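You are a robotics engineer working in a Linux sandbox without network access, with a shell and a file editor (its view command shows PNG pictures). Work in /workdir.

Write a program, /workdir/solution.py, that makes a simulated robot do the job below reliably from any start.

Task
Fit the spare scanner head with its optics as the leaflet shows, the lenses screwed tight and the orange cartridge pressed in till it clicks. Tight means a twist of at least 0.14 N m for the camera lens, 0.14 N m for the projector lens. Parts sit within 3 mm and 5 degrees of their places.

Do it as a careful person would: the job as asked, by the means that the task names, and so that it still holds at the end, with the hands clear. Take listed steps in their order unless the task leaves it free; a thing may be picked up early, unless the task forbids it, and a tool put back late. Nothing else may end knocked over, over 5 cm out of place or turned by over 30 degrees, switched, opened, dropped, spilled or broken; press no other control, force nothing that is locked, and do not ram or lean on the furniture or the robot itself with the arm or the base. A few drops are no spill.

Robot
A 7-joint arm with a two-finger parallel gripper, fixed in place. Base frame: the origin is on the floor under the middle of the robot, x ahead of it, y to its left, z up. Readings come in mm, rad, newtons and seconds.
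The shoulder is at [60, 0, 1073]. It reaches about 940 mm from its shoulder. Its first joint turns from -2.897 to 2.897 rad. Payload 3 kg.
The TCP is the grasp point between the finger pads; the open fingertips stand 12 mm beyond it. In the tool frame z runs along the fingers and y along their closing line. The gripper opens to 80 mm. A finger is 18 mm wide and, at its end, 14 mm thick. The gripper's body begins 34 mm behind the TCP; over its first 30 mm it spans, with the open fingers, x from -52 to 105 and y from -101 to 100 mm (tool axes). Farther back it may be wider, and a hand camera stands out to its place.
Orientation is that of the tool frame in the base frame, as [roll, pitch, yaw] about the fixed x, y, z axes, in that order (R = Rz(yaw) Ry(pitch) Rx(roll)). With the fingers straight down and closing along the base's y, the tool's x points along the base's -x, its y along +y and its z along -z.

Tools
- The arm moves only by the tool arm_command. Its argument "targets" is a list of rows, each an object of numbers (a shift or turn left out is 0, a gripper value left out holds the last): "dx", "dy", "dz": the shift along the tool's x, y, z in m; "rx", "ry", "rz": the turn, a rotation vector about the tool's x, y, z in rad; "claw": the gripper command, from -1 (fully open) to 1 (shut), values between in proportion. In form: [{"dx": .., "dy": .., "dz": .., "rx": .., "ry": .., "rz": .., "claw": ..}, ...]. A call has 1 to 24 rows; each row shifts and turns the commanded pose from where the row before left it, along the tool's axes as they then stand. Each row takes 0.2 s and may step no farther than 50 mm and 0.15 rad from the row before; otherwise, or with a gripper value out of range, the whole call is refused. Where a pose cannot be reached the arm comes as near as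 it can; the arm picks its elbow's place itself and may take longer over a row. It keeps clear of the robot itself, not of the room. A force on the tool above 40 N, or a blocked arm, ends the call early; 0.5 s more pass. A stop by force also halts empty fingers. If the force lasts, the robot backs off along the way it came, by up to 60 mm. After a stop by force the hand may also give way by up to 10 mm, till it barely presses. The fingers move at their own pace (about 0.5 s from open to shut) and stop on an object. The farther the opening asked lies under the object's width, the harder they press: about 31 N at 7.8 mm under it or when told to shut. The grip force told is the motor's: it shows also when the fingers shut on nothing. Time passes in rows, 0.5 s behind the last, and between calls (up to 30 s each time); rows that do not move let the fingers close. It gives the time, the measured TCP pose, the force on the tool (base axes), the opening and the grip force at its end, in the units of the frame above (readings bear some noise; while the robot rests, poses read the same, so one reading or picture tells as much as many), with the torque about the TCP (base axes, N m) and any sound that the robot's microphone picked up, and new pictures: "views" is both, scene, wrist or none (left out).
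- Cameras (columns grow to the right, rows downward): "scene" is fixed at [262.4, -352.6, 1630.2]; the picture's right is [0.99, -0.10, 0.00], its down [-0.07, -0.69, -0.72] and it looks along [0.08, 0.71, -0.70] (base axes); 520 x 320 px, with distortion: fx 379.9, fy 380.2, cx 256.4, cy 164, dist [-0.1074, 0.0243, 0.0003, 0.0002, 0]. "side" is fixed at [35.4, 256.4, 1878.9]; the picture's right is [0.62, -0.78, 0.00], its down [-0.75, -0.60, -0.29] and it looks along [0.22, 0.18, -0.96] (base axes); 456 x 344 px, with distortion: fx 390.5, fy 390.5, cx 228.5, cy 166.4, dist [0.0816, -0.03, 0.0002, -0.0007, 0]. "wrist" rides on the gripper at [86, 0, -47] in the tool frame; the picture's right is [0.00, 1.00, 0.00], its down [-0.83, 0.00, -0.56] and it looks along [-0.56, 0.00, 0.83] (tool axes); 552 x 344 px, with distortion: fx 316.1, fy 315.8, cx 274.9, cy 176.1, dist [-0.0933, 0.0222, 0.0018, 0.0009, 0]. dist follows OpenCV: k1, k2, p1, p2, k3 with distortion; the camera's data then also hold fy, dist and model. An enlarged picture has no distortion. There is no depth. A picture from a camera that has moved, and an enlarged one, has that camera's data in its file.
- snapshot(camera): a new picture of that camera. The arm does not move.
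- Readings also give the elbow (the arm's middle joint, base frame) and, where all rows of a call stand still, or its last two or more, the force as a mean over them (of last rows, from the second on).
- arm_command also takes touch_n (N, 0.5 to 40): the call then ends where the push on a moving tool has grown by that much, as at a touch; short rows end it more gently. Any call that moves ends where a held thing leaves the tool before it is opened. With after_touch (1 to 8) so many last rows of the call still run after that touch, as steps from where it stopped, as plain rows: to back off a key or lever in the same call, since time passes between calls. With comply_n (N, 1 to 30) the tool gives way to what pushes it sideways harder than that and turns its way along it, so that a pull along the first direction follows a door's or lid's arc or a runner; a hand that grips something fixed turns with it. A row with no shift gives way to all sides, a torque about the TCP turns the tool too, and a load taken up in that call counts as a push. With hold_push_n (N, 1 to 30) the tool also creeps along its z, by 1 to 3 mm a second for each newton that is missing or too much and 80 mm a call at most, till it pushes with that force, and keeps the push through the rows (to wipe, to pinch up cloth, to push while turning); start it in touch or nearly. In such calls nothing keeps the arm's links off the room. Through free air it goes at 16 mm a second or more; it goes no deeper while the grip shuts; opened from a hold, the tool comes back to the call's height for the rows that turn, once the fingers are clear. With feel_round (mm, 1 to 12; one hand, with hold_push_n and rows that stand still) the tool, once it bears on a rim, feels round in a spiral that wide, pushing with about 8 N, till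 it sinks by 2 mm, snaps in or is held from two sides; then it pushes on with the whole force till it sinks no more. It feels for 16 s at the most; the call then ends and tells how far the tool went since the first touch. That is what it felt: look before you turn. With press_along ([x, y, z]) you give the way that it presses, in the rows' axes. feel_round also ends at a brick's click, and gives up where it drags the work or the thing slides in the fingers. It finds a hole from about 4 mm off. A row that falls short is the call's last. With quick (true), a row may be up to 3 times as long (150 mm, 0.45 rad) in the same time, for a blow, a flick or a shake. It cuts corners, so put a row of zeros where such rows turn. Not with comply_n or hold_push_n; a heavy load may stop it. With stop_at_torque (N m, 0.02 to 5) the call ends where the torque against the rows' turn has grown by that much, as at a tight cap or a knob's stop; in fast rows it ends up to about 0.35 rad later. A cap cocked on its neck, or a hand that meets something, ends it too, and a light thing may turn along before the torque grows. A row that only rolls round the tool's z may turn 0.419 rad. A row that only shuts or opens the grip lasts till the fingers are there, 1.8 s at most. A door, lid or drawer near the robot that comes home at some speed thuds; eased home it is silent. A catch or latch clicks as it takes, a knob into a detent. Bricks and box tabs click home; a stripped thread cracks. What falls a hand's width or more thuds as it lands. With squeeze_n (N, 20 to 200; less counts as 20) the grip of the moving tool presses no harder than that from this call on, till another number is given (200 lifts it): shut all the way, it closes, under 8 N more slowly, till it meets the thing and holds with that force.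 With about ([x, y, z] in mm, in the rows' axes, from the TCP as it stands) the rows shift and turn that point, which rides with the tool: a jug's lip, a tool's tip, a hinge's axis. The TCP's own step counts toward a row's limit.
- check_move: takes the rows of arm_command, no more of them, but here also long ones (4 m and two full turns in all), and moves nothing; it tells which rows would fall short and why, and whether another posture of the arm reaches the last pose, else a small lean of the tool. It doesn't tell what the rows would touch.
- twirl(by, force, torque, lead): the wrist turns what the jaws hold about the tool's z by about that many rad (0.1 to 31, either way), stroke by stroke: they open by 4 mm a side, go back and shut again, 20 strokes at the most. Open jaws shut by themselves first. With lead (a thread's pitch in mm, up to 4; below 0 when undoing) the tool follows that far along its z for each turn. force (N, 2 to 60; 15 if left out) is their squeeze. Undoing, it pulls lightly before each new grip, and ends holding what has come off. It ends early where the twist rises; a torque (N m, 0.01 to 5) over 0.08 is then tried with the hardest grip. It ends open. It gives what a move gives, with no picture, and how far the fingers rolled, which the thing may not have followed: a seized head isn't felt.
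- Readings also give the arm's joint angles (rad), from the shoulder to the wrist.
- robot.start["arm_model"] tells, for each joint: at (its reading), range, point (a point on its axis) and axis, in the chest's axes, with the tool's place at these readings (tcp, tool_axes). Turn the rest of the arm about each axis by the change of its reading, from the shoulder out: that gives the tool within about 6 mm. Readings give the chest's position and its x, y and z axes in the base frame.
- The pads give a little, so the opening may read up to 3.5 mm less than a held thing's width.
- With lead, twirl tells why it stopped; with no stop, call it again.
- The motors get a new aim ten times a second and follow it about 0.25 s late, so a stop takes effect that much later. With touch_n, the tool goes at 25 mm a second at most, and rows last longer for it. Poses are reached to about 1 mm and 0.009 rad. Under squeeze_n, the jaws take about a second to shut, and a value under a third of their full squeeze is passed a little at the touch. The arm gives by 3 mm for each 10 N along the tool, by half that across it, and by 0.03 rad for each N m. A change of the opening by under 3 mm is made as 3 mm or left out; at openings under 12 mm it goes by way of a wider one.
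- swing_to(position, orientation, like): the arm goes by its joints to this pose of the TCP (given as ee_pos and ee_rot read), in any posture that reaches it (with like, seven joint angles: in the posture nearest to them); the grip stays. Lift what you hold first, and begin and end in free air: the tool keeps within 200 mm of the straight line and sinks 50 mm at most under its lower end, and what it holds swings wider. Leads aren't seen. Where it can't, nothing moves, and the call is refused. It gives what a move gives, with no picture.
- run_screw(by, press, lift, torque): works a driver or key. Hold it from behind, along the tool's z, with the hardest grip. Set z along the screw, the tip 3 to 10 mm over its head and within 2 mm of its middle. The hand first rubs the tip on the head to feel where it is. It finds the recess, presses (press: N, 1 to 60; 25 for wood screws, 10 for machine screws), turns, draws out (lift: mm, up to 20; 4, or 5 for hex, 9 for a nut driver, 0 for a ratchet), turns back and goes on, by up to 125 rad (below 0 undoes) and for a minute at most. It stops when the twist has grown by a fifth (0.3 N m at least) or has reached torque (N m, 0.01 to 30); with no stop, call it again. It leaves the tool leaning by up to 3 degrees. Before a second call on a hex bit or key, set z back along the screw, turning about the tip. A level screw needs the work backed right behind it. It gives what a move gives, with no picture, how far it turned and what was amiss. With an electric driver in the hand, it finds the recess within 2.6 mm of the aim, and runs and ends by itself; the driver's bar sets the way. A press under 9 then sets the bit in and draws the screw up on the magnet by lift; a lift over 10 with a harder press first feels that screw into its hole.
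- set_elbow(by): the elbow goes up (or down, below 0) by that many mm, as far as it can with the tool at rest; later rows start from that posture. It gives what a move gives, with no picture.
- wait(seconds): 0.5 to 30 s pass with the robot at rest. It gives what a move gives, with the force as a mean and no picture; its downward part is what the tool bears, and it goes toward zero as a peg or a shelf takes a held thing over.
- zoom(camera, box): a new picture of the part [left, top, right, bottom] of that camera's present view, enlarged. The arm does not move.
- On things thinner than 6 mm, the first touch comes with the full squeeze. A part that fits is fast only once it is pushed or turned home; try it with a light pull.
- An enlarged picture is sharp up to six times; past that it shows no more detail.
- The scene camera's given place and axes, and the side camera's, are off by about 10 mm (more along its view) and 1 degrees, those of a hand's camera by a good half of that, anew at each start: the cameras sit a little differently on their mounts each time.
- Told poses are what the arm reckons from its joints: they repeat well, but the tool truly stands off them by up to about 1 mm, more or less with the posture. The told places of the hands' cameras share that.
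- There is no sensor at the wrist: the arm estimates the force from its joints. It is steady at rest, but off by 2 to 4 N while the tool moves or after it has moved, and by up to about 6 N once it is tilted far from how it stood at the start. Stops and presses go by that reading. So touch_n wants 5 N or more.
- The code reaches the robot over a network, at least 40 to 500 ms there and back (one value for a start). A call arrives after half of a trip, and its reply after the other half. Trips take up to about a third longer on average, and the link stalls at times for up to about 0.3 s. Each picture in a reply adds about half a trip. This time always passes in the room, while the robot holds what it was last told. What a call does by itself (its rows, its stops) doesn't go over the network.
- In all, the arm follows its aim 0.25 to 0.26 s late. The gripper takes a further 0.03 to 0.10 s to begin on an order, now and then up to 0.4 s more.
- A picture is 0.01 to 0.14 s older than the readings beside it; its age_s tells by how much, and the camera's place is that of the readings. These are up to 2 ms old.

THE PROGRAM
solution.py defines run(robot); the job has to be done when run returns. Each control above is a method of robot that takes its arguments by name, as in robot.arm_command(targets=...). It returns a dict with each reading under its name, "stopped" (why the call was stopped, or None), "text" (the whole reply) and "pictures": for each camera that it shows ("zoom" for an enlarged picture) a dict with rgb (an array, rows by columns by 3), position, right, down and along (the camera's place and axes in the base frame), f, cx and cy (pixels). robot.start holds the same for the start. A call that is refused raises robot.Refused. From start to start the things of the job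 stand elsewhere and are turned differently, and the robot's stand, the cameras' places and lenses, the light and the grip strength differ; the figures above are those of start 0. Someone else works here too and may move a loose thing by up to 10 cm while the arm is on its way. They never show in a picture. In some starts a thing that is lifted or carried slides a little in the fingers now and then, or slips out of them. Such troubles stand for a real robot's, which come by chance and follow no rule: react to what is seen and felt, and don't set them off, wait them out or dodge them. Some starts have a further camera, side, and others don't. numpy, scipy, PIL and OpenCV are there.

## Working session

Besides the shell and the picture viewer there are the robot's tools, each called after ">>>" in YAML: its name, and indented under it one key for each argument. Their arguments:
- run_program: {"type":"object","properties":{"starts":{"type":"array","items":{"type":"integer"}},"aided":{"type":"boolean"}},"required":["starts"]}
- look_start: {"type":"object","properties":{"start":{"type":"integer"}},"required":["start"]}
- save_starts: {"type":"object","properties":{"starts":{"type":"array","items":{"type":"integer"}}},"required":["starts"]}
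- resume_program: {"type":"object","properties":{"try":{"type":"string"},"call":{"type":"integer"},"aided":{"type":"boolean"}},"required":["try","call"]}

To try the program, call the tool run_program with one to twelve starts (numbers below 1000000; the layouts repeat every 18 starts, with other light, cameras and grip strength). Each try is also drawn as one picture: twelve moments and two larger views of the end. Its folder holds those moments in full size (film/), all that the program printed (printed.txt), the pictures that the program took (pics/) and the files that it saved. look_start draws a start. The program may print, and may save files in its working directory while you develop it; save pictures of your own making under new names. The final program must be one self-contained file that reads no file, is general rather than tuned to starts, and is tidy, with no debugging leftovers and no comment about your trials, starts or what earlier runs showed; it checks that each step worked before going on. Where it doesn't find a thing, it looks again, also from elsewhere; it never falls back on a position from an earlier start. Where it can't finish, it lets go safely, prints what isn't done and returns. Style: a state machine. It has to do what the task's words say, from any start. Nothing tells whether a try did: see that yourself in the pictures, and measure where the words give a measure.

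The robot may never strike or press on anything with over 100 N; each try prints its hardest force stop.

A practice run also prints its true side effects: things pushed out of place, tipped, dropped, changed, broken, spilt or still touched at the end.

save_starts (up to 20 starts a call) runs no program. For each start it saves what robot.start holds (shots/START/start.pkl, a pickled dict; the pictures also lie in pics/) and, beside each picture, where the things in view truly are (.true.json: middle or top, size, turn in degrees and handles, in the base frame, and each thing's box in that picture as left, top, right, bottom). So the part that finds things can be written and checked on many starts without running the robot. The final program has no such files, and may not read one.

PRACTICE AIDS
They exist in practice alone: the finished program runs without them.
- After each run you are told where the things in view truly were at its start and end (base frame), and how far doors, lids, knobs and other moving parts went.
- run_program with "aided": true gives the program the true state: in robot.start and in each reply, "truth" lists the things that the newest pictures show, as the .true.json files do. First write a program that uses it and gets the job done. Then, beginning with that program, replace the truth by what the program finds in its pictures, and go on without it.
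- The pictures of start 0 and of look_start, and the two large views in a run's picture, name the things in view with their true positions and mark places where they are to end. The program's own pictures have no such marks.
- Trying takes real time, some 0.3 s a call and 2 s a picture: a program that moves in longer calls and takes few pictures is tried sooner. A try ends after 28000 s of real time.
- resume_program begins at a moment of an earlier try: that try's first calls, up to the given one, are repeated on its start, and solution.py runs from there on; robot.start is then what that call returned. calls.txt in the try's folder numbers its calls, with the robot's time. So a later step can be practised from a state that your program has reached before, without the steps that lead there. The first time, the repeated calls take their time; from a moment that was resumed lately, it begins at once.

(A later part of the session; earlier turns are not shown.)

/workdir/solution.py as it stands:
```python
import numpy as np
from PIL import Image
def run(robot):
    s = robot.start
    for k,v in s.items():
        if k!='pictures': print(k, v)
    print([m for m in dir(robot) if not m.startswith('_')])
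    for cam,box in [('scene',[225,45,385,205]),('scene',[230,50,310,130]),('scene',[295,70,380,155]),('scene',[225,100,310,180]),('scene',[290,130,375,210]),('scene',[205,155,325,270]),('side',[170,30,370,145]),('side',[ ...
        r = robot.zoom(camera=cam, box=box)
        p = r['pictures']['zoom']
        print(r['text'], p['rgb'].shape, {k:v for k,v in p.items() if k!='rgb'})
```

View /workdir/v/a.png

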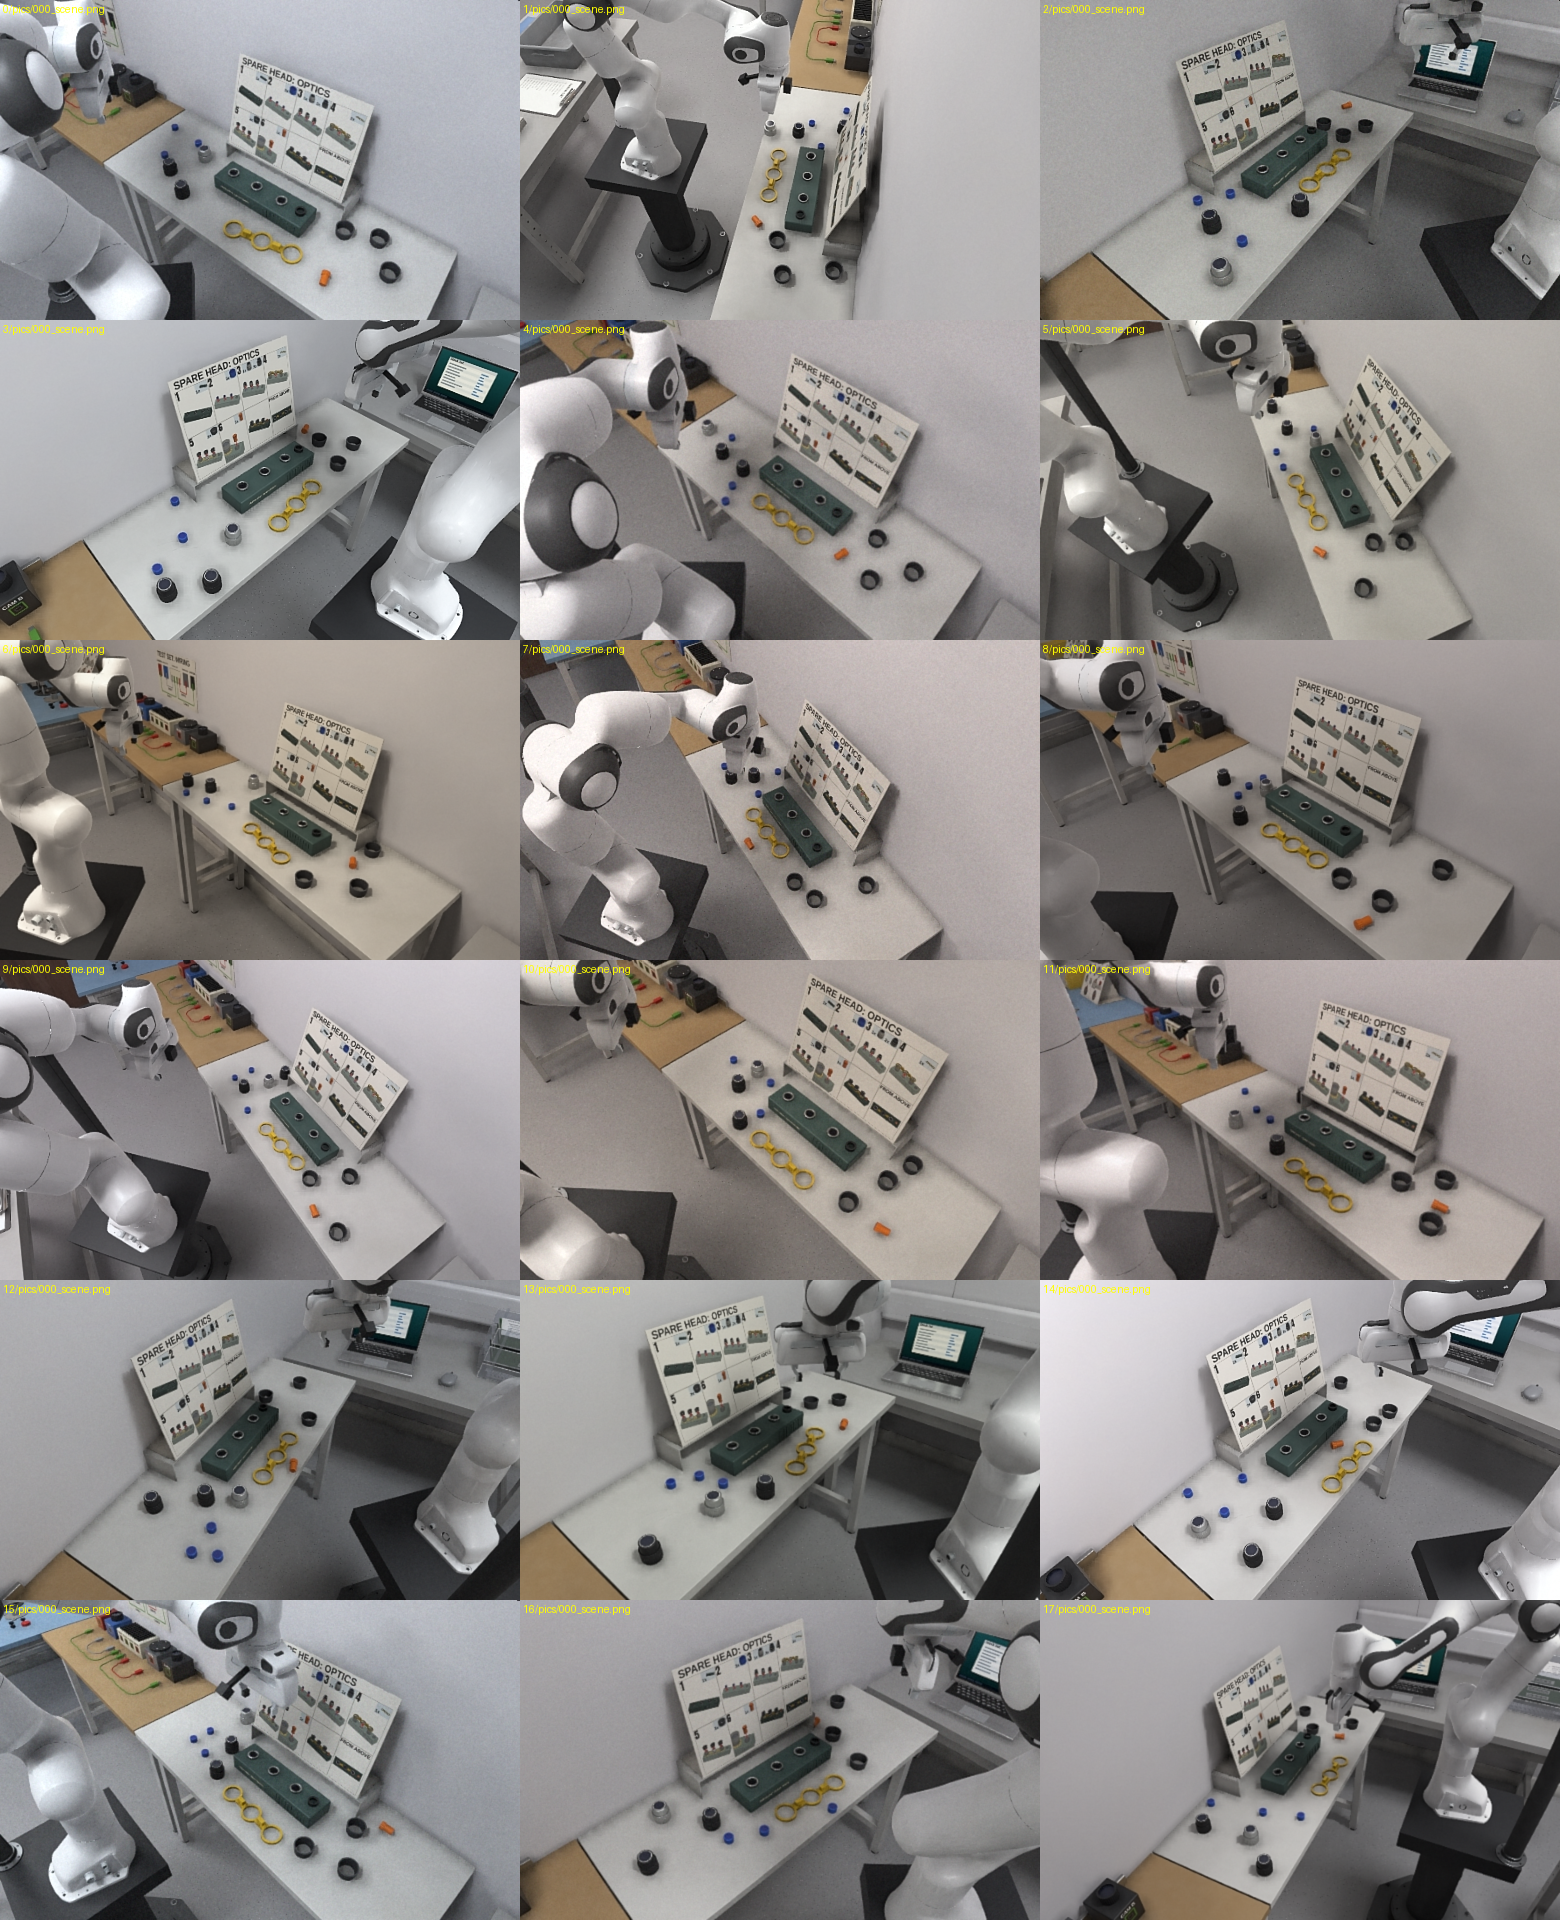

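```bash
cd /workdir; python3 - <<'EOF'
import pickle, json, glob, numpy as np
names=set()
for i in range(18):
    s=pickle.load(open(f'shots/{i}/start.pkl','rb'))
    print(i, s['ee_pos'], s['ee_rot'], s['joint angles'], s['chest position'], list(s['pictures']), s['pictures']['scene']['position'], s['pictures']['scene']['f'], s['pictures']['wrist']['f'])
    T={}
    for f in glob.glob(f'shots/{i}/pics/*.true.json'):
        for t in json.load(open(f))['things']:
            T[(t['name'],tuple(t['centre']))]=t
    print('   ', '; '.join(f"{k[0][:6]} {[int(x) for x in k[1]]}"+(f" y{t['yaw']} t{t['tilt']}" if 'guard' in k[0] or 'cart' in k[0] or t['tilt'] else '') for k,t in sorted(T.items())))
    names|=set((k[0],tuple(t['size'])) for k,t in T.items())
print(names)
EOF
```

```text
0 [-25.9, 484.5, 1068.5] [3.142, 0.0, 3.141] [0.719, -0.291, 0.97, 2.253, 0.274, 1.073, 1.536] [0.0, -0.1, 1073.0] ['scene', 'wrist', 'side'] [ 262.4 -352.6 1630.2] 379.9 316.1
    blue f [69, 646, 749]; blue f [98, 796, 749]; blue f [185, 694, 749]; camera [93, 568, 765]; camera [134, 463, 765]; drying [500, 122, 751] y-119.0 t85; lens h [592, 261, 754]; lens h [672, 114, 754]; lens h [681, 220, 754]; projec [208, 619, 765]; yellow [356, 259, 752] y-34.0 t0
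1 [467.6, 84.4, 1040.6] [-3.141, 0.002, 3.14] [0.185, -0.363, 0.019, 2.538, 0.009, 0.965, 0.199] [-0.1, -0.1, 1073.2] ['scene', 'wrist', 'side'] [ 640.3 -833.9 1895.3] 399.2 316.1
    blue f [578, 290, 749]; blue f [629, 176, 749]; blue f [708, 389, 749]; camera [534, 228, 765]; camera [703, 279, 765]; drying [462, -186, 751] y135.0 t85; leafle [741, -35, 958]; lens h [541, -243, 754]; lens h [579, -353, 754]; lens h [727, -311, 754]; projec [424, 220, 765]; spare  [600, -35, 773]; yellow [479, 17, 752] y90.0 t0
2 [400.5, 137.1, 1086.2] [3.141, -0.002, 3.138] [0.351, -0.576, 0.03, 2.588, 0.017, 1.131, 0.37] [-0.1, -0.1, 1073.0] ['scene', 'wrist', 'side'] [-380.1  605.1 1389.2] 354.8 316.1
    blue f [202, 659, 749]; blue f [367, 770, 749]; blue f [378, 682, 749]; camera [265, 730, 765]; camera [284, 505, 765]; drying [808, 227, 751] y106.0 t85; lens h [597, 301, 754]; lens h [640, 208, 754]; lens h [682, 348, 754]; projec [112, 707, 765]; yellow [440, 397, 752] y-46.0 t0
3 [412.5, -274.5, 1007.4] [3.14, 0.0, 3.142] [0.307, -0.37, -0.949, 2.477, -0.377, 0.923, -0.375] [-0.1, -0.2, 1073.1] ['scene', 'wrist', 'side'] [   1.7  538.7 1524.6] 350.4 316.1
    blue f [516, 402, 749]; blue f [553, 297, 749]; blue f [678, 237, 749]; camera [389, 325, 765]; camera [444, 420, 765]; drying [647, -320, 751] y-65.0 t85; leafle [691, -35, 958]; lens h [445, -248, 754]; lens h [471, -375, 754]; lens h [567, -300, 754]; projec [460, 196, 765]; spare  [550, -35, 773]; yellow [426, -21, 752] y-81.0 t0
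4 [12.2, 418.2, 1070.4] [-3.14, 0.0, -3.141] [1.023, -0.469, 0.613, 2.464, 0.297, 1.091, 1.443] [0.1, 0.0, 1072.9] ['scene', 'wrist', 'side'] [ 247.9 -216.7 1712.5] 364.3 316.1
    blue f [93, 422, 749]; blue f [96, 702, 749]; blue f [112, 483, 749]; camera [68, 623, 765]; camera [144, 546, 765]; drying [441, 231, 751] y-150.0 t85; lens h [511, 149, 754]; lens h [553, 277, 754]; lens h [639, 169, 754]; projec [6, 741, 765]; spare  [343, 435, 773]; yellow [272, 360, 752] y-43.0 t0
5 [350.4, 360.1, 1101.3] [3.142, 0.0, 3.141] [0.876, -0.278, 0.016, 2.295, 0.005, 1.126, 0.888] [0.1, -0.1, 1072.8] ['scene', 'wrist', 'side'] [ 693.5 -142.8 1623.2] 297.4 316.1
    blue f [290, 479, 749]; blue f [348, 426, 749]; blue f [367, 655, 749]; camera [158, 686, 765]; camera [274, 599, 765]; drying [598, 185, 751] y170.0 t85; leafle [654, 534, 958]; lens h [737, 284, 754]; lens h [756, 136, 754]; lens h [824, 329, 754]; projec [403, 591, 765]; spare  [555, 435, 773]; yellow [483, 337, 752] y-40.0 t0
6 [54.0, 489.2, 1014.6] [-3.141, 0.0, -3.14] [1.133, -0.115, 0.445, 2.346, 0.063, 0.901, 1.534] [0.0, 0.1, 1072.9] ['scene', 'wrist', 'side'] [ 589.9 -657.1 1545.4] 399.2 316.1
    blue f [185, 653, 749]; blue f [277, 605, 749]; blue f [378, 577, 749]; camera [171, 731, 765]; camera [273, 697, 765]; drying [797, 306, 751] y84.0 t85; lens h [648, 210, 754]; lens h [802, 191, 754]; lens h [864, 371, 754]; projec [439, 749, 765]; yellow [521, 384, 752] y128.0 t0
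7 [252.8, 432.2, 1052.4] [-3.142, 0.0, 3.142] [1.143, -0.201, 0.007, 2.346, 0.002, 0.997, 1.15] [0.1, -0.2, 1072.8] ['scene', 'wrist', 'side'] [ 562.9 -367.1 1903.8] 399.2 316.1
    blue f [71, 656, 749]; blue f [244, 552, 749]; blue f [285, 680, 749]; camera [121, 598, 765]; camera [204, 627, 765]; drying [277, 329, 751] y-45.0 t85; leafle [513, 534, 958]; lens h [460, 226, 754]; lens h [533, 185, 754]; lens h [683, 271, 754]; projec [188, 767, 765]; spare  [414, 435, 773]; yellow [319, 397, 752] y-43.0 t0
8 [150.9, 378.1, 1042.0] [-3.141, -0.002, 3.14] [1.304, -0.456, 0.03, 2.613, 0.016, 0.984, 1.323] [0.2, 0.0, 1072.9] ['scene', 'wrist', 'side'] [ 494.2 -351.3 1458.8] 361.6 316.1
    blue f [279, 612, 749]; blue f [309, 666, 749]; blue f [355, 712, 749]; camera [217, 700, 765]; camera [303, 491, 765]; drying [632, 122, 751] y27.0 t85; lens h [592, 249, 754]; lens h [684, 177, 754]; lens h [858, 272, 754]; projec [374, 631, 765]; yellow [466, 383, 752] y-42.0 t0
9 [-17.5, 410.1, 1021.3] [3.142, 0.0, -3.141] [1.066, -0.421, 0.675, 2.552, 0.319, 0.951, 1.508] [-0.0, 0.1, 1073.3] ['scene', 'wrist', 'side'] [ 461.9 -175.  1631.3] 286.9 316.1
    blue f [119, 680, 749]; blue f [178, 744, 749]; blue f [224, 513, 749]; camera [178, 627, 765]; camera [330, 749, 765]; drying [540, 163, 751] y117.0 t85; lens h [509, 270, 754]; lens h [618, 112, 754]; lens h [640, 309, 754]; projec [272, 680, 765]; yellow [386, 384, 752] y-40.0 t0
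10 [55.6, 490.4, 1052.4] [3.141, 0.0, 3.142] [1.04, -0.173, 0.522, 2.29, 0.101, 1.004, 1.501] [-0.1, -0.1, 1072.9] ['scene', 'wrist', 'side'] [ 434.7 -176.8 1631.8] 349.2 316.1
    blue f [284, 719, 749]; blue f [390, 486, 749]; blue f [418, 615, 749]; camera [313, 596, 765]; camera [329, 449, 765]; drying [718, 126, 751] y-27.0 t85; lens h [635, 197, 754]; lens h [751, 262, 754]; lens h [832, 313, 754]; projec [372, 664, 765]; yellow [456, 330, 752] y-45.0 t0
11 [136.1, 520.7, 1012.0] [3.141, 0.0, -3.14] [1.426, 0.003, 0.0, 2.225, 0.0, 0.911, 1.424] [0.2, 0.1, 1073.0] ['scene', 'wrist', 'side'] [ 393.3 -361.  1408.6] 368.0 316.1
    blue f [142, 796, 749]; blue f [203, 671, 749]; blue f [256, 612, 749]; camera [292, 463, 765]; camera [358, 750, 765]; drying [708, 249, 751] y-32.0 t85; leafle [548, 570, 958]; lens h [627, 331, 754]; lens h [669, 191, 754]; lens h [744, 340, 754]; projec [148, 586, 765]; spare  [449, 470, 773]; yellow [406, 327, 752] y132.0 t0
12 [390.7, 197.8, 1108.0] [3.141, 0.0, 3.142] [0.534, -0.531, 0.005, 2.498, 0.002, 1.175, 0.538] [-0.0, -0.0, 1073.0] ['scene', 'wrist', 'side'] [-282.   599.9 1469.3] 341.3 316.1
    blue f [122, 586, 749]; blue f [147, 644, 749]; blue f [202, 586, 749]; camera [296, 584, 765]; camera [311, 722, 765]; drying [345, 319, 751] y155.0 t85; leafle [584, 534, 958]; lens h [530, 196, 754]; lens h [698, 297, 754]; lens h [748, 145, 754]; projec [268, 497, 765]; spare  [484, 435, 773]; yellow [401, 352, 752] y-43.0 t0
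13 [404.8, 267.1, 1004.5] [3.141, 0.0, 3.142] [0.646, -0.244, 0.012, 2.525, 0.003, 0.86, 0.656] [0.1, 0.1, 1073.2] ['scene', 'wrist', 'side'] [-367.   472.3 1366.5] 361.2 316.1
    blue f [349, 511, 749]; blue f [364, 643, 749]; blue f [386, 572, 749]; camera [145, 662, 765]; camera [306, 407, 765]; drying [577, 132, 751] y153.0 t85; leafle [619, 499, 958]; lens h [726, 206, 754]; lens h [735, 103, 754]; lens h [812, 286, 754]; projec [264, 531, 765]; spare  [520, 400, 773]; yellow [472, 272, 752] y151.0 t0
14 [418.3, 246.0, 1087.5] [-3.141, 0.002, 3.141] [0.578, -0.354, 0.023, 2.403, 0.009, 1.093, 0.595] [0.2, 0.2, 1073.1] ['scene', 'wrist', 'side'] [-236.6  549.2 1533.6] 347.7 316.1
    blue f [312, 701, 749]; blue f [391, 808, 749]; blue f [424, 651, 749]; camera [170, 629, 765]; camera [298, 567, 765]; drying [521, 350, 751] y-75.0 t85; leafle [654, 534, 958]; lens h [594, 211, 754]; lens h [649, 138, 754]; lens h [840, 271, 754]; projec [265, 761, 765]; spare  [555, 435, 773]; yellow [435, 333, 752] y-44.0 t0
15 [485.3, -112.4, 1081.2] [-3.142, 0.0, 3.141] [-0.195, -0.332, -0.058, 2.398, -0.021, 1.075, -0.241] [0.0, 0.1, 1073.0] ['scene', 'wrist', 'side'] [  33.9 -614.1 1554.4] 352.6 316.1
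    blue f [471, 131, 749]; blue f [483, 214, 749]; blue f [551, 211, 749]; camera [448, 33, 765]; camera [552, 91, 765]; drying [665, -442, 751] y-83.0 t85; leafle [690, -135, 958]; lens h [450, -331, 754]; lens h [486, -446, 754]; lens h [599, -384, 754]; projec [689, 176, 765]; spare  [550, -135, 773]; yellow [426, -151, 752] y-94.0 t0
16 [83.3, -391.5, 1088.9] [-3.142, 0.0, -3.141] [-1.494, -0.494, -0.016, 2.519, -0.009, 1.117, -1.504] [-0.2, -0.0, 1073.1] ['scene', 'wrist', 'side'] [ 369.7  403.5 1580.5] 399.2 316.1
    blue f [229, -294, 749]; blue f [407, -213, 749]; blue f [494, -185, 749]; camera [544, -233, 765]; camera [674, -96, 765]; drying [263, -660, 751] y129.0 t86; leafle [464, -513, 958]; lens h [140, -473, 754]; lens h [179, -781, 754]; lens h [208, -599, 754]; projec [678, -248, 765]; spare  [364, -414, 773]; yellow [285, -336, 752] y-140.0 t0
17 [410.9, 103.5, 1016.3] [3.142, 0.0, -3.138] [0.274, -0.496, 0.012, 2.716, 0.007, 0.922, 0.278] [0.1, -0.0, 1073.1] ['scene', 'wrist', 'side'] [  74.4 1107.8 1646.1] 399.2 316.1
    blue f [462, 291, 749]; blue f [579, 325, 749]; blue f [754, 362, 749]; camera [466, 517, 765]; camera [711, 461, 765]; drying [511, -188, 751] y14.0 t85; leafle [741, 65, 958]; lens h [496, -294, 754]; lens h [630, -185, 754]; lens h [719, -306, 754]; projec [556, 437, 765]; spare  [600, 65, 773]; yellow [457, 52, 752] y-92.0 t0
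{('spare scanner head', (320.0, 90.0, 67.0)), ('projector lens', (46.0, 46.0, 50.0)), ('drying cartridge', (24.0, 24.0, 38.0)), ('camera lens', (46.0, 46.0, 50.0)), ('yellow lens guard', (239.0, 59.0, 24.0)), ('blue filter', (25.0, 25.0, 18.0)), ('leaflet', (420.0, 110.0, 297.0)), ('lens hood', (54.0, 54.0, 28.0))}
```

View /workdir/v/b.png

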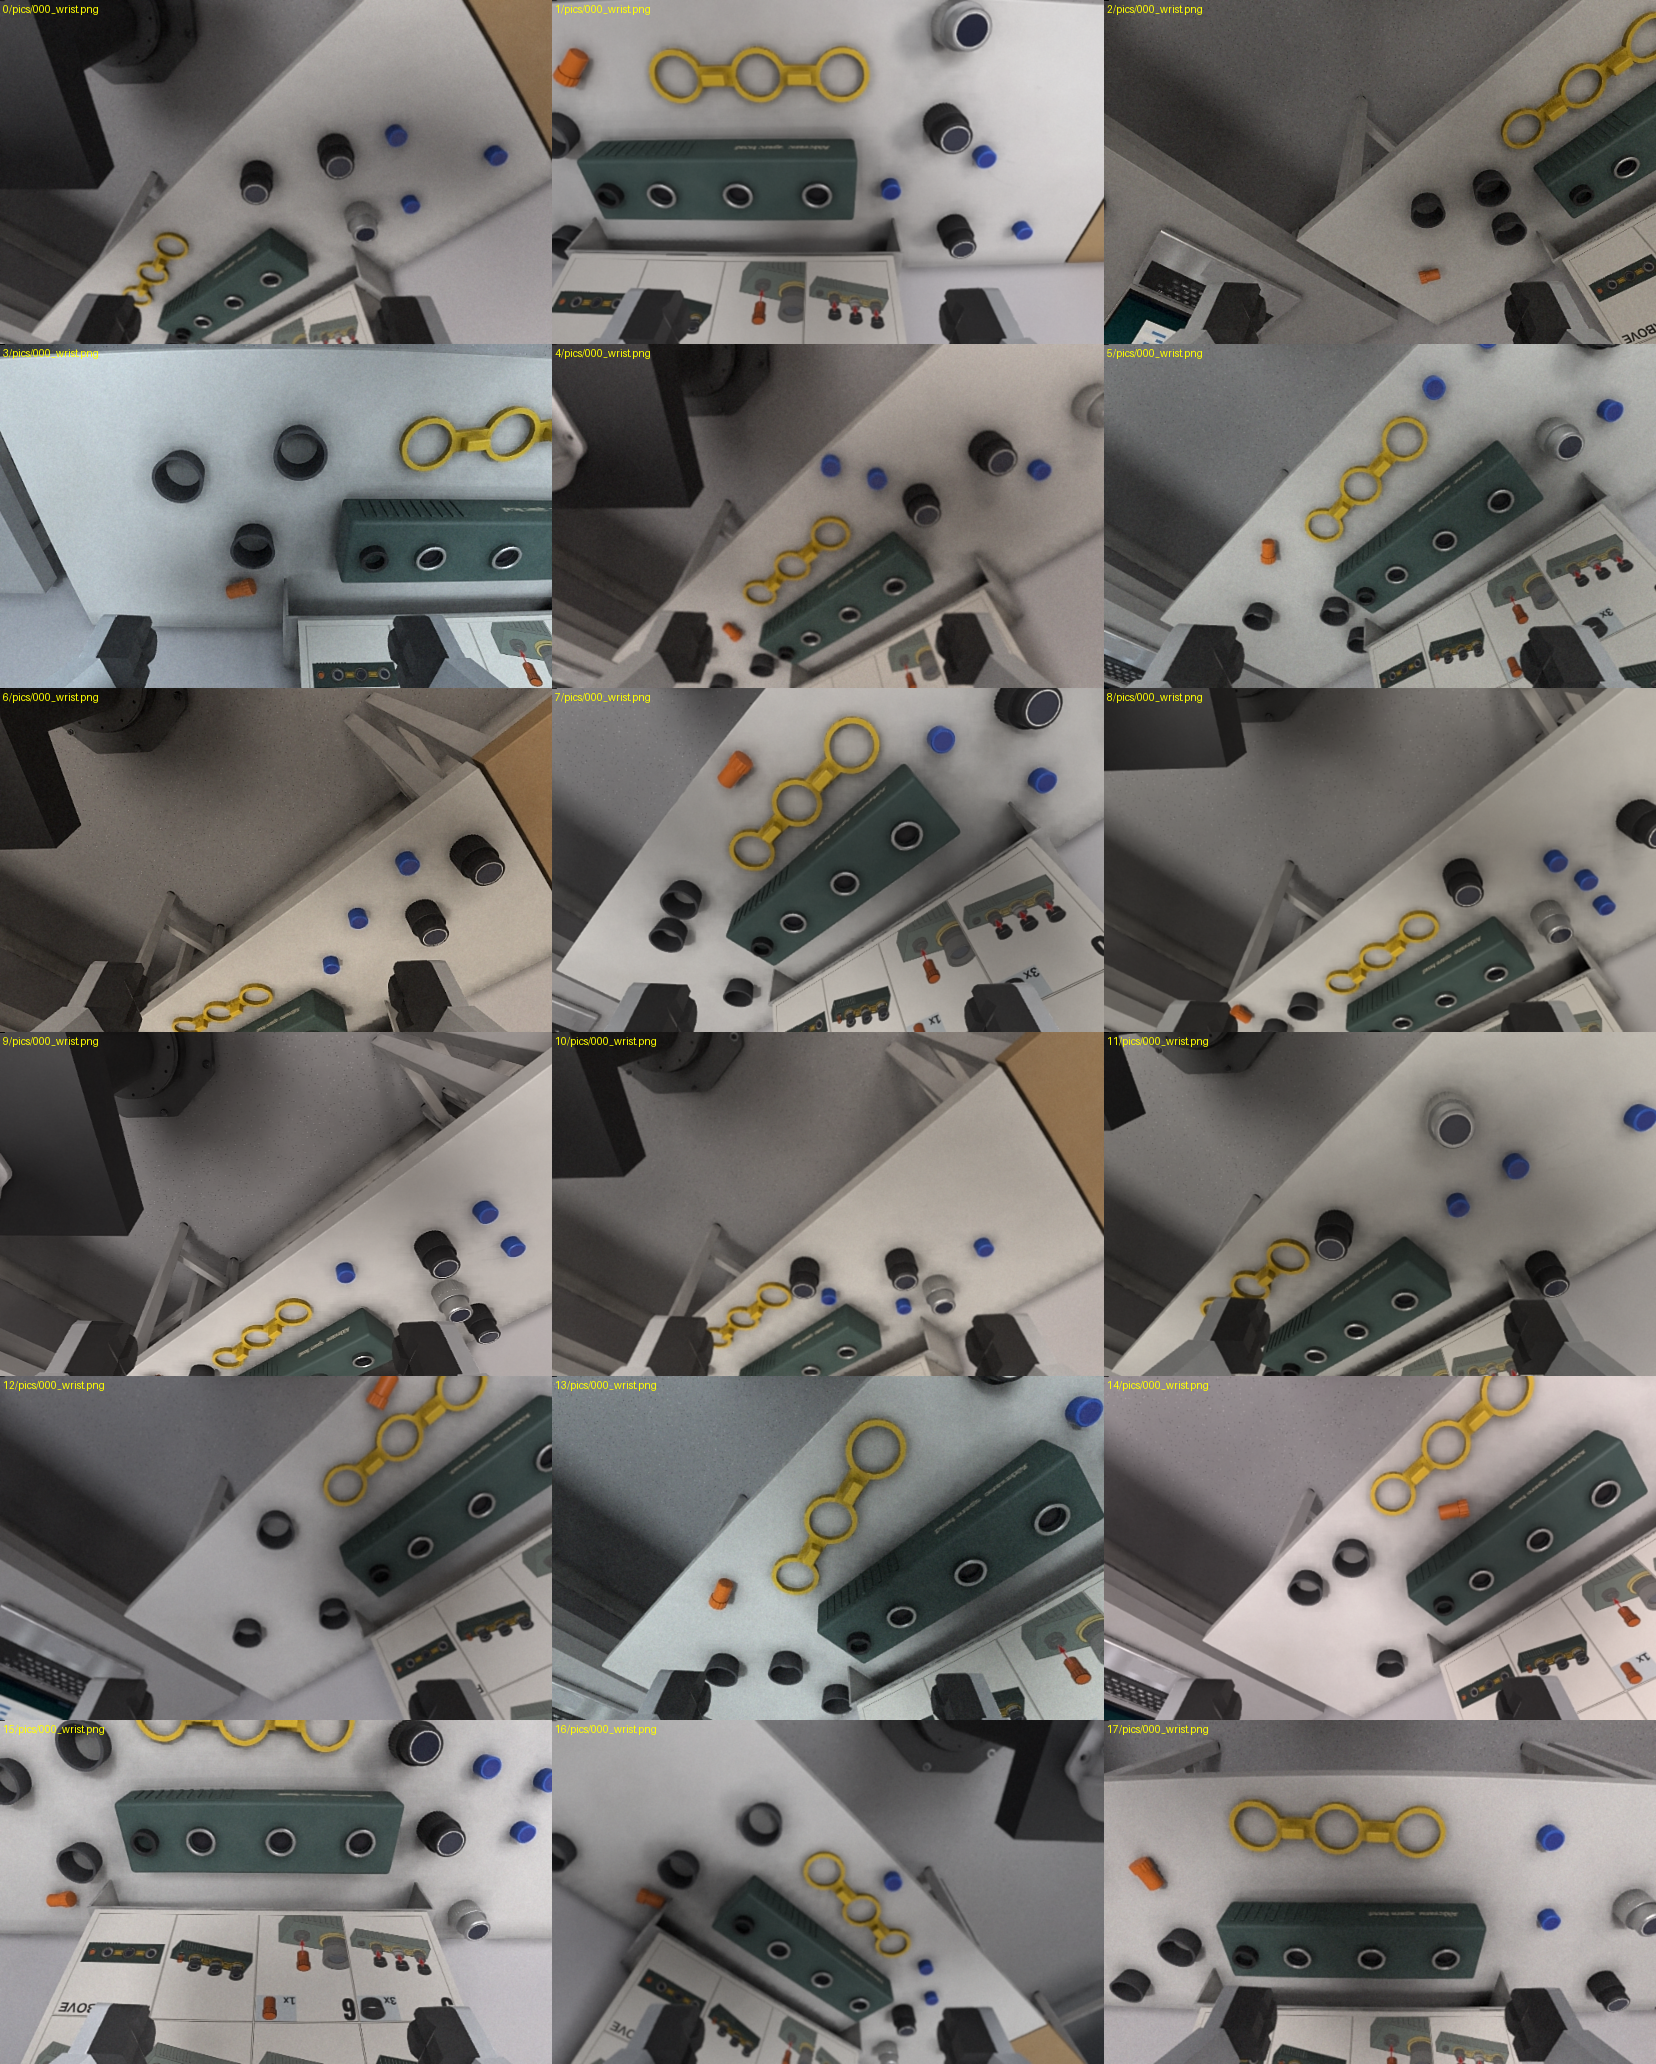

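```bash
cd /workdir; python3 - <<'EOF'
import pickle, json, glob, numpy as np
from scipy.spatial.transform import Rotation as Rot
np.set_printoptions(precision=3,suppress=True,linewidth=200)
for i in range(18):
    s=pickle.load(open(f'shots/{i}/start.pkl','rb'))
    R=Rot.from_euler('xyz',s['ee_rot']).as_matrix()
    w=s['pictures']['wrist']
    print(i, R.T@(w['position']-s['ee_pos']), R.T@w['along'], R.T@w['right'], w['f'],w['fy'],w['cx'],w['cy'],w['dist'], s['width'])
for i in (1,4,16):
  for f in glob.glob(f'shots/{i}/pics/*scene.true.json'):
    for t in json.load(open(f))['things']:
        if t['name'][:3] in ('spa','lea','dry'): print(i,t)
print({k:v for k,v in w.items() if k!='rgb'})
EOF
```

```text
0 [ 86.3   -0.77 -47.4 ] [-0.563  0.003  0.827] [ 0.001  1.    -0.003] 316.1 315.8 274.9 176.1 [-0.093  0.022  0.002  0.001  0.   ] 80.0
1 [ 85.304  -0.564 -47.47 ] [-0.561  0.001  0.828] [ 0.     1.    -0.001] 316.1 315.8 274.9 176.1 [-0.093  0.022  0.002  0.001  0.   ] 80.0
2 [ 85.496   0.321 -47.329] [-0.564 -0.001  0.826] [0.001 1.    0.002] 316.1 315.8 274.9 176.1 [-0.093  0.022  0.002  0.001  0.   ] 80.0
3 [ 86.2    -0.29  -47.101] [-0.561 -0.002  0.827] [-0.     1.     0.002] 316.1 315.8 274.9 176.1 [-0.093  0.022  0.002  0.001  0.   ] 80.1
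4 [ 85.5    -0.125 -47.3  ] [-0.562  0.001  0.827] [ 0.     1.    -0.001] 316.1 315.8 274.9 176.1 [-0.093  0.022  0.002  0.001  0.   ] 79.9
5 [ 86.5    -0.571 -47.7  ] [-0.563  0.001  0.826] [ 0.  1. -0.] 316.1 315.8 274.9 176.1 [-0.093  0.022  0.002  0.001  0.   ] 80.0
6 [ 86.399   0.509 -47.7  ] [-0.563  0.     0.827] [-0.001  1.    -0.001] 316.1 315.8 274.9 176.1 [-0.093  0.022  0.002  0.001  0.   ] 79.9
7 [ 85.5     0.054 -47.4  ] [-0.562 -0.002  0.827] [-0.002  1.     0.001] 316.1 315.8 274.9 176.1 [-0.093  0.022  0.002  0.001  0.   ] 80.0
8 [ 86.394  -0.766 -47.427] [-0.564 -0.     0.826] [-0.001  1.    -0.001] 316.1 315.8 274.9 176.1 [-0.093  0.022  0.002  0.001  0.   ] 80.0
9 [ 85.1    -0.269 -47.4  ] [-0.562  0.001  0.827] [ 0.     1.    -0.001] 316.1 315.8 274.9 176.1 [-0.093  0.022  0.002  0.001  0.   ] 80.0
10 [ 85.6    -0.937 -47.701] [-0.562 -0.     0.827] [0.001 1.    0.001] 316.1 315.8 274.9 176.1 [-0.093  0.022  0.002  0.001  0.   ] 80.0
11 [ 86.3    -0.134 -47.7  ] [-0.563  0.001  0.826] [-0.     1.    -0.001] 316.1 315.8 274.9 176.1 [-0.093  0.022  0.002  0.001  0.   ] 80.0
12 [ 85.8     0.563 -47.7  ] [-0.563 -0.001  0.826] [-0.     1.     0.001] 316.1 315.8 274.9 176.1 [-0.093  0.022  0.002  0.001  0.   ] 80.0
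13 [ 85.      0.363 -47.5  ] [-0.563 -0.003  0.826] [-0.001  1.     0.003] 316.1 315.8 274.9 176.1 [-0.093  0.022  0.002  0.001  0.   ] 80.0
14 [ 86.505  -0.48  -47.673] [-0.562  0.001  0.827] [0.002 1.    0.   ] 316.1 315.8 274.9 176.1 [-0.093  0.022  0.002  0.001  0.   ] 79.9
15 [ 85.     -0.231 -47.9  ] [-0.561  0.001  0.828] [ 0.     1.    -0.001] 316.1 315.8 274.9 176.1 [-0.093  0.022  0.002  0.001  0.   ] 79.9
16 [ 86.2    0.27 -47.4 ] [-0.562 -0.     0.827] [-0.001  1.    -0.   ] 316.1 315.8 274.9 176.1 [-0.093  0.022  0.002  0.001  0.   ] 80.0
17 [ 86.201  -0.01  -47.6  ] [-0.562 -0.     0.827] [-0.001  1.    -0.   ] 316.1 315.8 274.9 176.1 [-0.093  0.022  0.002  0.001  0.   ] 80.0
1 {'name': 'drying cartridge', 'centre': [462.0, -186.0, 751.0], 'size': [24.0, 24.0, 38.0], 'yaw': 135.0, 'tilt': 85, 'foot_top_z': [738.0, 765.0], 'box': [231, 215, 242, 228]}
1 {'name': 'leaflet', 'centre': [741.0, -35.0, 958.0], 'size': [420.0, 110.0, 297.0], 'yaw': -90.0, 'tilt': 0, 'foot_top_z': [810.0, 1107.0], 'box': [304, 76, 352, 246]}
1 {'name': 'spare scanner head', 'centre': [600.0, -35.0, 773.0], 'size': [320.0, 90.0, 67.0], 'yaw': -90.0, 'tilt': 0, 'foot_top_z': [740.0, 807.0], 'box': [264, 146, 305, 233]}
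4 {'name': 'drying cartridge', 'centre': [441.0, 231.0, 751.0], 'size': [24.0, 24.0, 38.0], 'yaw': -150.0, 'tilt': 85, 'foot_top_z': [738.0, 765.0], 'box': [314, 228, 329, 241]}
4 {'name': 'spare scanner head', 'centre': [343.0, 435.0, 773.0], 'size': [320.0, 90.0, 67.0], 'yaw': -45.0, 'tilt': 0, 'foot_top_z': [740.0, 807.0], 'box': [239, 135, 333, 216]}
16 {'name': 'drying cartridge', 'centre': [263.0, -660.0, 751.0], 'size': [24.0, 24.0, 38.0], 'yaw': 129.0, 'tilt': 86, 'foot_top_z': [736.0, 767.0], 'box': [294, 117, 300, 128]}
16 {'name': 'leaflet', 'centre': [464.0, -513.0, 958.0], 'size': [420.0, 110.0, 297.0], 'yaw': -135.0, 'tilt': 0, 'foot_top_z': [810.0, 1107.0], 'box': [150, 19, 292, 179]}
16 {'name': 'spare scanner head', 'centre': [364.0, -414.0, 773.0], 'size': [320.0, 90.0, 67.0], 'yaw': -135.0, 'tilt': 0, 'foot_top_z': [740.0, 807.0], 'box': [209, 132, 312, 213]}
{'position': array([ 324.7,  103.2, 1063.9]), 'right': array([-0.003,  1.   , -0.   ]), 'down': array([0.827, 0.003, 0.562]), 'along': array([ 0.562,  0.001, -0.827]), 'f': 316.1, 'cx': 274.9, 'cy': 176.1, 'fy': 315.8, 'dist': array([-0.093,  0.022,  0.002,  0.001,  0.   ]), 'model': 'radial', 'age_s': 0.043}
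```

>>> look_start:
  start: 1

```text
t: 0.0
ee_pos: [467.6, 84.4, 1040.6]
ee_rot: [-3.141, 0.002, 3.14]
ft_force: [0.0, 0.0, 0.0]
ft_torque: [0.0, 0.0, 0.0]
width: 80.0
finger_force: 0.3
joint angles: [0.185, -0.363, 0.019, 2.538, 0.009, 0.965, 0.199]
elbow: [25.1, -5.1, 1398.2]
chest position: [-0.1, -0.1, 1073.2]
chest axes: [[1.0, 0.0, 0.0], [0.0, 1.0, 0.0], [0.0, 0.0, 1.0]]
pictures: runs/003_start1/pics/000_scene.png, runs/003_start1/pics/000_wrist.png, runs/003_start1/pics/000_side.png
```

```bash
cd /workdir; cat > xlib.py <<'EOF'
import numpy as np, pickle, time
from scipy.spatial.transform import Rotation as Rot
np.set_printoptions(precision=3,suppress=True,linewidth=200)
def Rz(a): return Rot.from_euler('z',a).as_matrix()
def Ry(a): return Rot.from_euler('y',a).as_matrix()
def Rx(a): return Rot.from_euler('x',a).as_matrix()
DOWN=np.diag([-1.,1,-1])
def down(h): return Rz(h)@DOWN
class X:
    def __init__(s,robot):
        s.r=robot; s.last=robot.start; s.log=[]
    def upd(s,r,show=True,tag=''):
        if 'ee_pos' in r: s.last=r
        if show:
            print(tag,'t',r.get('t'),'p',r.get('ee_pos'),'rot',r.get('ee_rot'),'F',r.get('ft_force'),'T',r.get('ft_torque'),'w',r.get('width'),r.get('finger_force'),'q',r.get('joint angles'),'stop',r.get('stopped'))
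            extra=[l for l in r['text'].split('\n') if l.split(':')[0] not in ('t','ee_pos','ee_rot','ft_force','ft_torque','width','finger_force','joint angles','elbow','chest position','chest axes')]
            if extra: print('    >>',extra)
        return r
    @property
    def p(s): return np.array(s.last['ee_pos'],float)
    @property
    def R(s): return Rot.from_euler('xyz',s.last['ee_rot']).as_matrix()
    def rows(s,p,R,step=45,astep=0.14,n=None):
        p0,R0=s.p,s.R
        rv=Rot.from_matrix(R0.T@R).as_rotvec()
        n=n or max(1,int(np.ceil(max(np.linalg.norm(p-p0)/step,np.linalg.norm(rv)/astep))))
        out=[];Rc=R0
        for k in range(n):
            d=Rc.T@(p-p0)/n/1000
            out.append(dict(dx=d[0],dy=d[1],dz=d[2],rx=rv[0]/n,ry=rv[1]/n,rz=rv[2]/n))
            Rc=Rc@Rot.from_rotvec(rv/n).as_matrix()
        return [{k:float(v) for k,v in o.items()} for o in out]
    def go(s,p,R=None,step=45,claw=None,tag='go',**kw):
        p=np.array(p,float); R=s.R if R is None else R
        rows=s.rows(p,R,step)
        if claw is not None: rows[0]['claw']=claw
        while rows:
            r=s.upd(s.r.arm_command(targets=rows[:24],**kw),tag=tag); rows=rows[24:]
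            if r['stopped']: break
        print('      err',s.p-p, Rot.from_matrix(R.T@s.R).as_rotvec())
        return r
    def cmd(s,rows,tag='cmd',**kw):
        return s.upd(s.r.arm_command(targets=rows,**kw),tag=tag)
    def swing(s,p,R,**kw):
        return s.upd(s.r.swing_to(position=[float(v) for v in p],orientation=[float(v) for v in Rot.from_matrix(R).as_euler('xyz')],**kw),tag='swing')
    def keep(s,pic,tag):
        s.log.append(dict(tag=tag,pic=pic,p=s.p,R=s.R,q=s.last['joint angles'],w=s.last['width']))
        pickle.dump(s.log,open('log.pkl','wb'))
        return pic
    def snap(s,cam='wrist',tag=''):
        r=s.r.snapshot(camera=cam)
        return s.keep(r['pictures'][cam],tag)
    def zoomat(s,P,half,cam='wrist',tag='',pic=None):
        if cam=='wrist':
            R=s.R; c=s.p+R@[86,0,-47.4]; ax=R@np.array([[0,1,0],[-.8266,0,-.5628],[-.5628,0,.8266]]).T
            pic=s.r.start['pictures'].get('wrist',dict(f=316.1,cx=274.9,cy=176.1,rgb=np.zeros((344,552,3))))
        else:
            pic=pic or s.r.start['pictures'][cam]; c=pic['position']; ax=np.array([pic['right'],pic['down'],pic['along']]).T
        v=ax.T@(np.array(P)-c); u=v[:2]/v[2]*pic['f']+[pic['cx'],pic['cy']]
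        H,W=pic['rgb'].shape[:2]
        hh=max(half/v[2]*pic['f'],H/12); hw=hh*W/H
        u[0]=np.clip(u[0],hw,W-hw);u[1]=np.clip(u[1],hh,H-hh)
        r=s.r.zoom(camera=cam,box=[float(u[0]-hw),float(u[1]-hh),float(u[0]+hw),float(u[1]+hh)])
        return s.keep(r['pictures']['zoom'],tag)
def things(r,name):
    return [t for t in r['truth'] if name in t['name']]
EOF
cat > e1.py <<'EOF'
def run(robot):
    x=X(robot); T=robot.start
    H=np.array([600,-35,807.])
    # head from several yaws
    for yaw,dx,dy,z in [(0,-20,0,920),(0.8,-20,0,920),(-0.8,-20,0,920),(0,-20,90,880),(0,-20,0,860),(0,-20,-100,860)]:
        x.go(H*[1,1,0]+[dx,dy,z],down(yaw)); x.snap(tag='head')
    x.zoomat(H+[0,-120,0],35)
    x.zoomat(H+[0,-70,0],35)
    x.go([580,-135,950],down(0))
    for name,k in [('filter',0),('camera',0),('projector',0),('guard',0),('cartridge',0),('hood',0)]:
        t=sorted(things(T,name),key=lambda t:t['centre'][0])[k]; c=np.array(t['centre'])
        print(t)
        x.go([c[0],c[1],950],down(0))
        x.go([c[0]+60,c[1],890],down(0)); x.zoomat(c,35 if name!='guard' else 80,tag=name)
        x.go([c[0]-40,c[1],850],down(0)); x.zoomat(c,35 if name!='guard' else 80,tag=name)
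        x.go([c[0],c[1],950],down(0))
    x.snap('scene')
EOF
cat xlib.py e1.py > solution.py
```

```text
(no output)
```

>>> run_program:
  starts: [1]
  aided: true

```text
start 1: the program ran to its end; ended at 51 s after 52 calls; force stops 0; side effects: none; picture: runs/004_start1/film.png
truly, at the start (base frame, mm): blue filter middle [629.0, 176.0, 749.0], turned 34.0 degrees; lens hood middle [727.0, -311.0, 754.0], turned 127.0 degrees; blue filter middle [708.0, 389.0, 749.0], turned -46.0 degrees; lens hood middle [541.0, -243.0, 754.0], turned 92.0 degrees; blue filter middle [578.0, 290.0, 749.0], turned -18.0 degrees; lens hood middle [579.0, -353.0, 754.0], turned 24.0 degrees; yellow lens guard middle [479.0, 17.0, 752.0], turned 90.0 degrees; camera lens middle [534.0, 228.0, 765.0], turned 80.0 degrees; projector lens middle [424.0, 220.0, 765.0], turned -84.0 degrees; camera lens middle [703.0, 279.0, 765.0], turned 122.0 degrees; drying cartridge middle [462.0, -186.0, 751.0], turned 135.0 degrees; leaflet middle [741.0, -35.0, 958.0], turned -90.0 degrees; spare scanner head middle [600.0, -35.0, 773.0], turned -90.0 degrees
truly, at the end (base frame, mm): blue filter middle [629.0, 176.0, 749.0], turned 34.0 degrees; lens hood middle [727.0, -311.0, 754.0], turned 127.0 degrees; blue filter middle [708.0, 389.0, 749.0], turned -46.0 degrees; lens hood middle [541.0, -243.0, 754.0], turned 92.0 degrees; blue filter middle [578.0, 290.0, 749.0], turned -18.0 degrees; lens hood middle [579.0, -353.0, 754.0], turned 24.0 degrees; yellow lens guard middle [479.0, 17.0, 752.0], turned 90.0 degrees; camera lens middle [534.0, 228.0, 765.0], turned 80.0 degrees; camera lens middle [703.0, 279.0, 765.0], turned 122.0 degrees;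 drying cartridge middle [462.0, -186.0, 751.0], turned 135.0 degrees; spare scanner head middle [600.0, -35.0, 773.0], turned -90.0 degrees; leaflet middle [741.0, -35.0, 958.0], turned -90.0 degrees
-184.6, 949.9] rot [-3.14, 0.0, 3.14] F [-0.1, 0.0, -1.3] T [0.11, 0.09, -0.03] w 80.0 0.1 q [-0.105, -0.127, -0.33, 2.56, -0.066, 0.702, -0.379] stop None
    >> ["joints allow a turn about the tool's z of: [2.443, -3.316]"]
      err [ 0.8  1.4 -0.1] [0.002 0.    0.002]
go t 41.4 p [521.1, -186.9, 889.8] rot [-3.14, 0.0, 3.14] F [-0.2, -1.1, 0.4] T [0.14, 0.01, -0.07] w 80.0 0.1 q [-0.077, 0.161, -0.3, 2.409, 0.082, 0.581, -0.442] stop None
    >> ["joints allow a turn about the tool's z of: [2.618, -3.316]"]
      err [-0.9 -0.9 -0.2] [0.002 0.    0.002]
go t 42.7 p [422.2, -186.8, 849.9] rot [3.136, 0.005, 3.141] F [0.5, -1.3, 0.6] T [0.33, 0.12, 0.07] w 80.0 0.1 q [-0.126, 0.065, -0.337, 2.705, 0.075, 0.375, -0.532] stop None
    >> ["joints allow a turn about the tool's z of: [2.618, -3.142]"]
      err [ 0.2 -0.8 -0.1] [-0.006 -0.005  0.001]
go t 44.7 p [462.4, -185.2, 949.1] rot [3.14, -0.004, -3.141] F [1.4, -0.7, 0.0] T [0.21, 0.2, -0.02] w 80.0 0.0 q [-0.113, -0.124, -0.323, 2.557, -0.059, 0.707, -0.387] stop None
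    >> ["joints allow a turn about the tool's z of: [2.443, -3.316]"]
      err [ 0.4  0.8 -0.9] [-0.002  0.004 -0.001]
{'name': 'lens hood', 'centre': [541.0, -243.0, 754.0], 'size': [54.0, 54.0, 28.0], 'yaw': 92.0, 'tilt': 0, 'foot_top_z': [740.0, 768.0]}
go t 46.0 p [542.3, -242.4, 949.8] rot [-3.136, -0.003, -3.141] F [-1.5, -0.1, -0.1] T [-0.02, -0.08, -0.04] w 80.0 0.1 q [-0.129, 0.145, -0.337, 2.232, 0.059, 0.773, -0.506] stop None
    >> ["joints allow a turn about the tool's z of: [2.618, -3.142]"]
      err [ 1.3  0.6 -0.2] [ 0.006  0.003 -0.001]
go t 47.8 p [600.6, -243.4, 891.0] rot [-3.142, 0.003, -3.142] F [1.1, -0.5, -2.0] T [-0.03, 0.12, 0.03] w 80.0 0.0 q [-0.093, 0.398, -0.339, 2.058, 0.199, 0.712, -0.557] stop None
    >> ["joints allow a turn about the tool's z of: [3.142, -3.316]"]
      err [-0.4 -0.4  1. ] [-0.    -0.003  0.   ]
go t 49.0 p [500.6, -243.1, 850.8] rot [-3.14, 0.007, -3.141] F [0.4, 0.2, 0.0] T [0.13, 0.11, -0.02] w 80.0 0.0 q [-0.131, 0.278, -0.353, 2.389, 0.206, 0.492, -0.651] stop None
    >> ["joints allow a turn about the tool's z of: [3.316, -3.84]"]
      err [-0.4 -0.1  0.8] [ 0.002 -0.007 -0.001]
go t 51.1 p [541.9, -243.1, 948.3] rot [3.136, -0.007, -3.14] F [1.5, -0.9, 0.1] T [0.17, 0.14, 0.01] w 80.0 0.0 q [-0.086, 0.154, -0.386, 2.227, 0.086, 0.782, -0.529] stop None
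    >> ["joints allow a turn about the tool's z of: [2.618, -3.142]"]
      err [ 0.9 -0.1 -1.7] [-0.006  0.007 -0.002]
```

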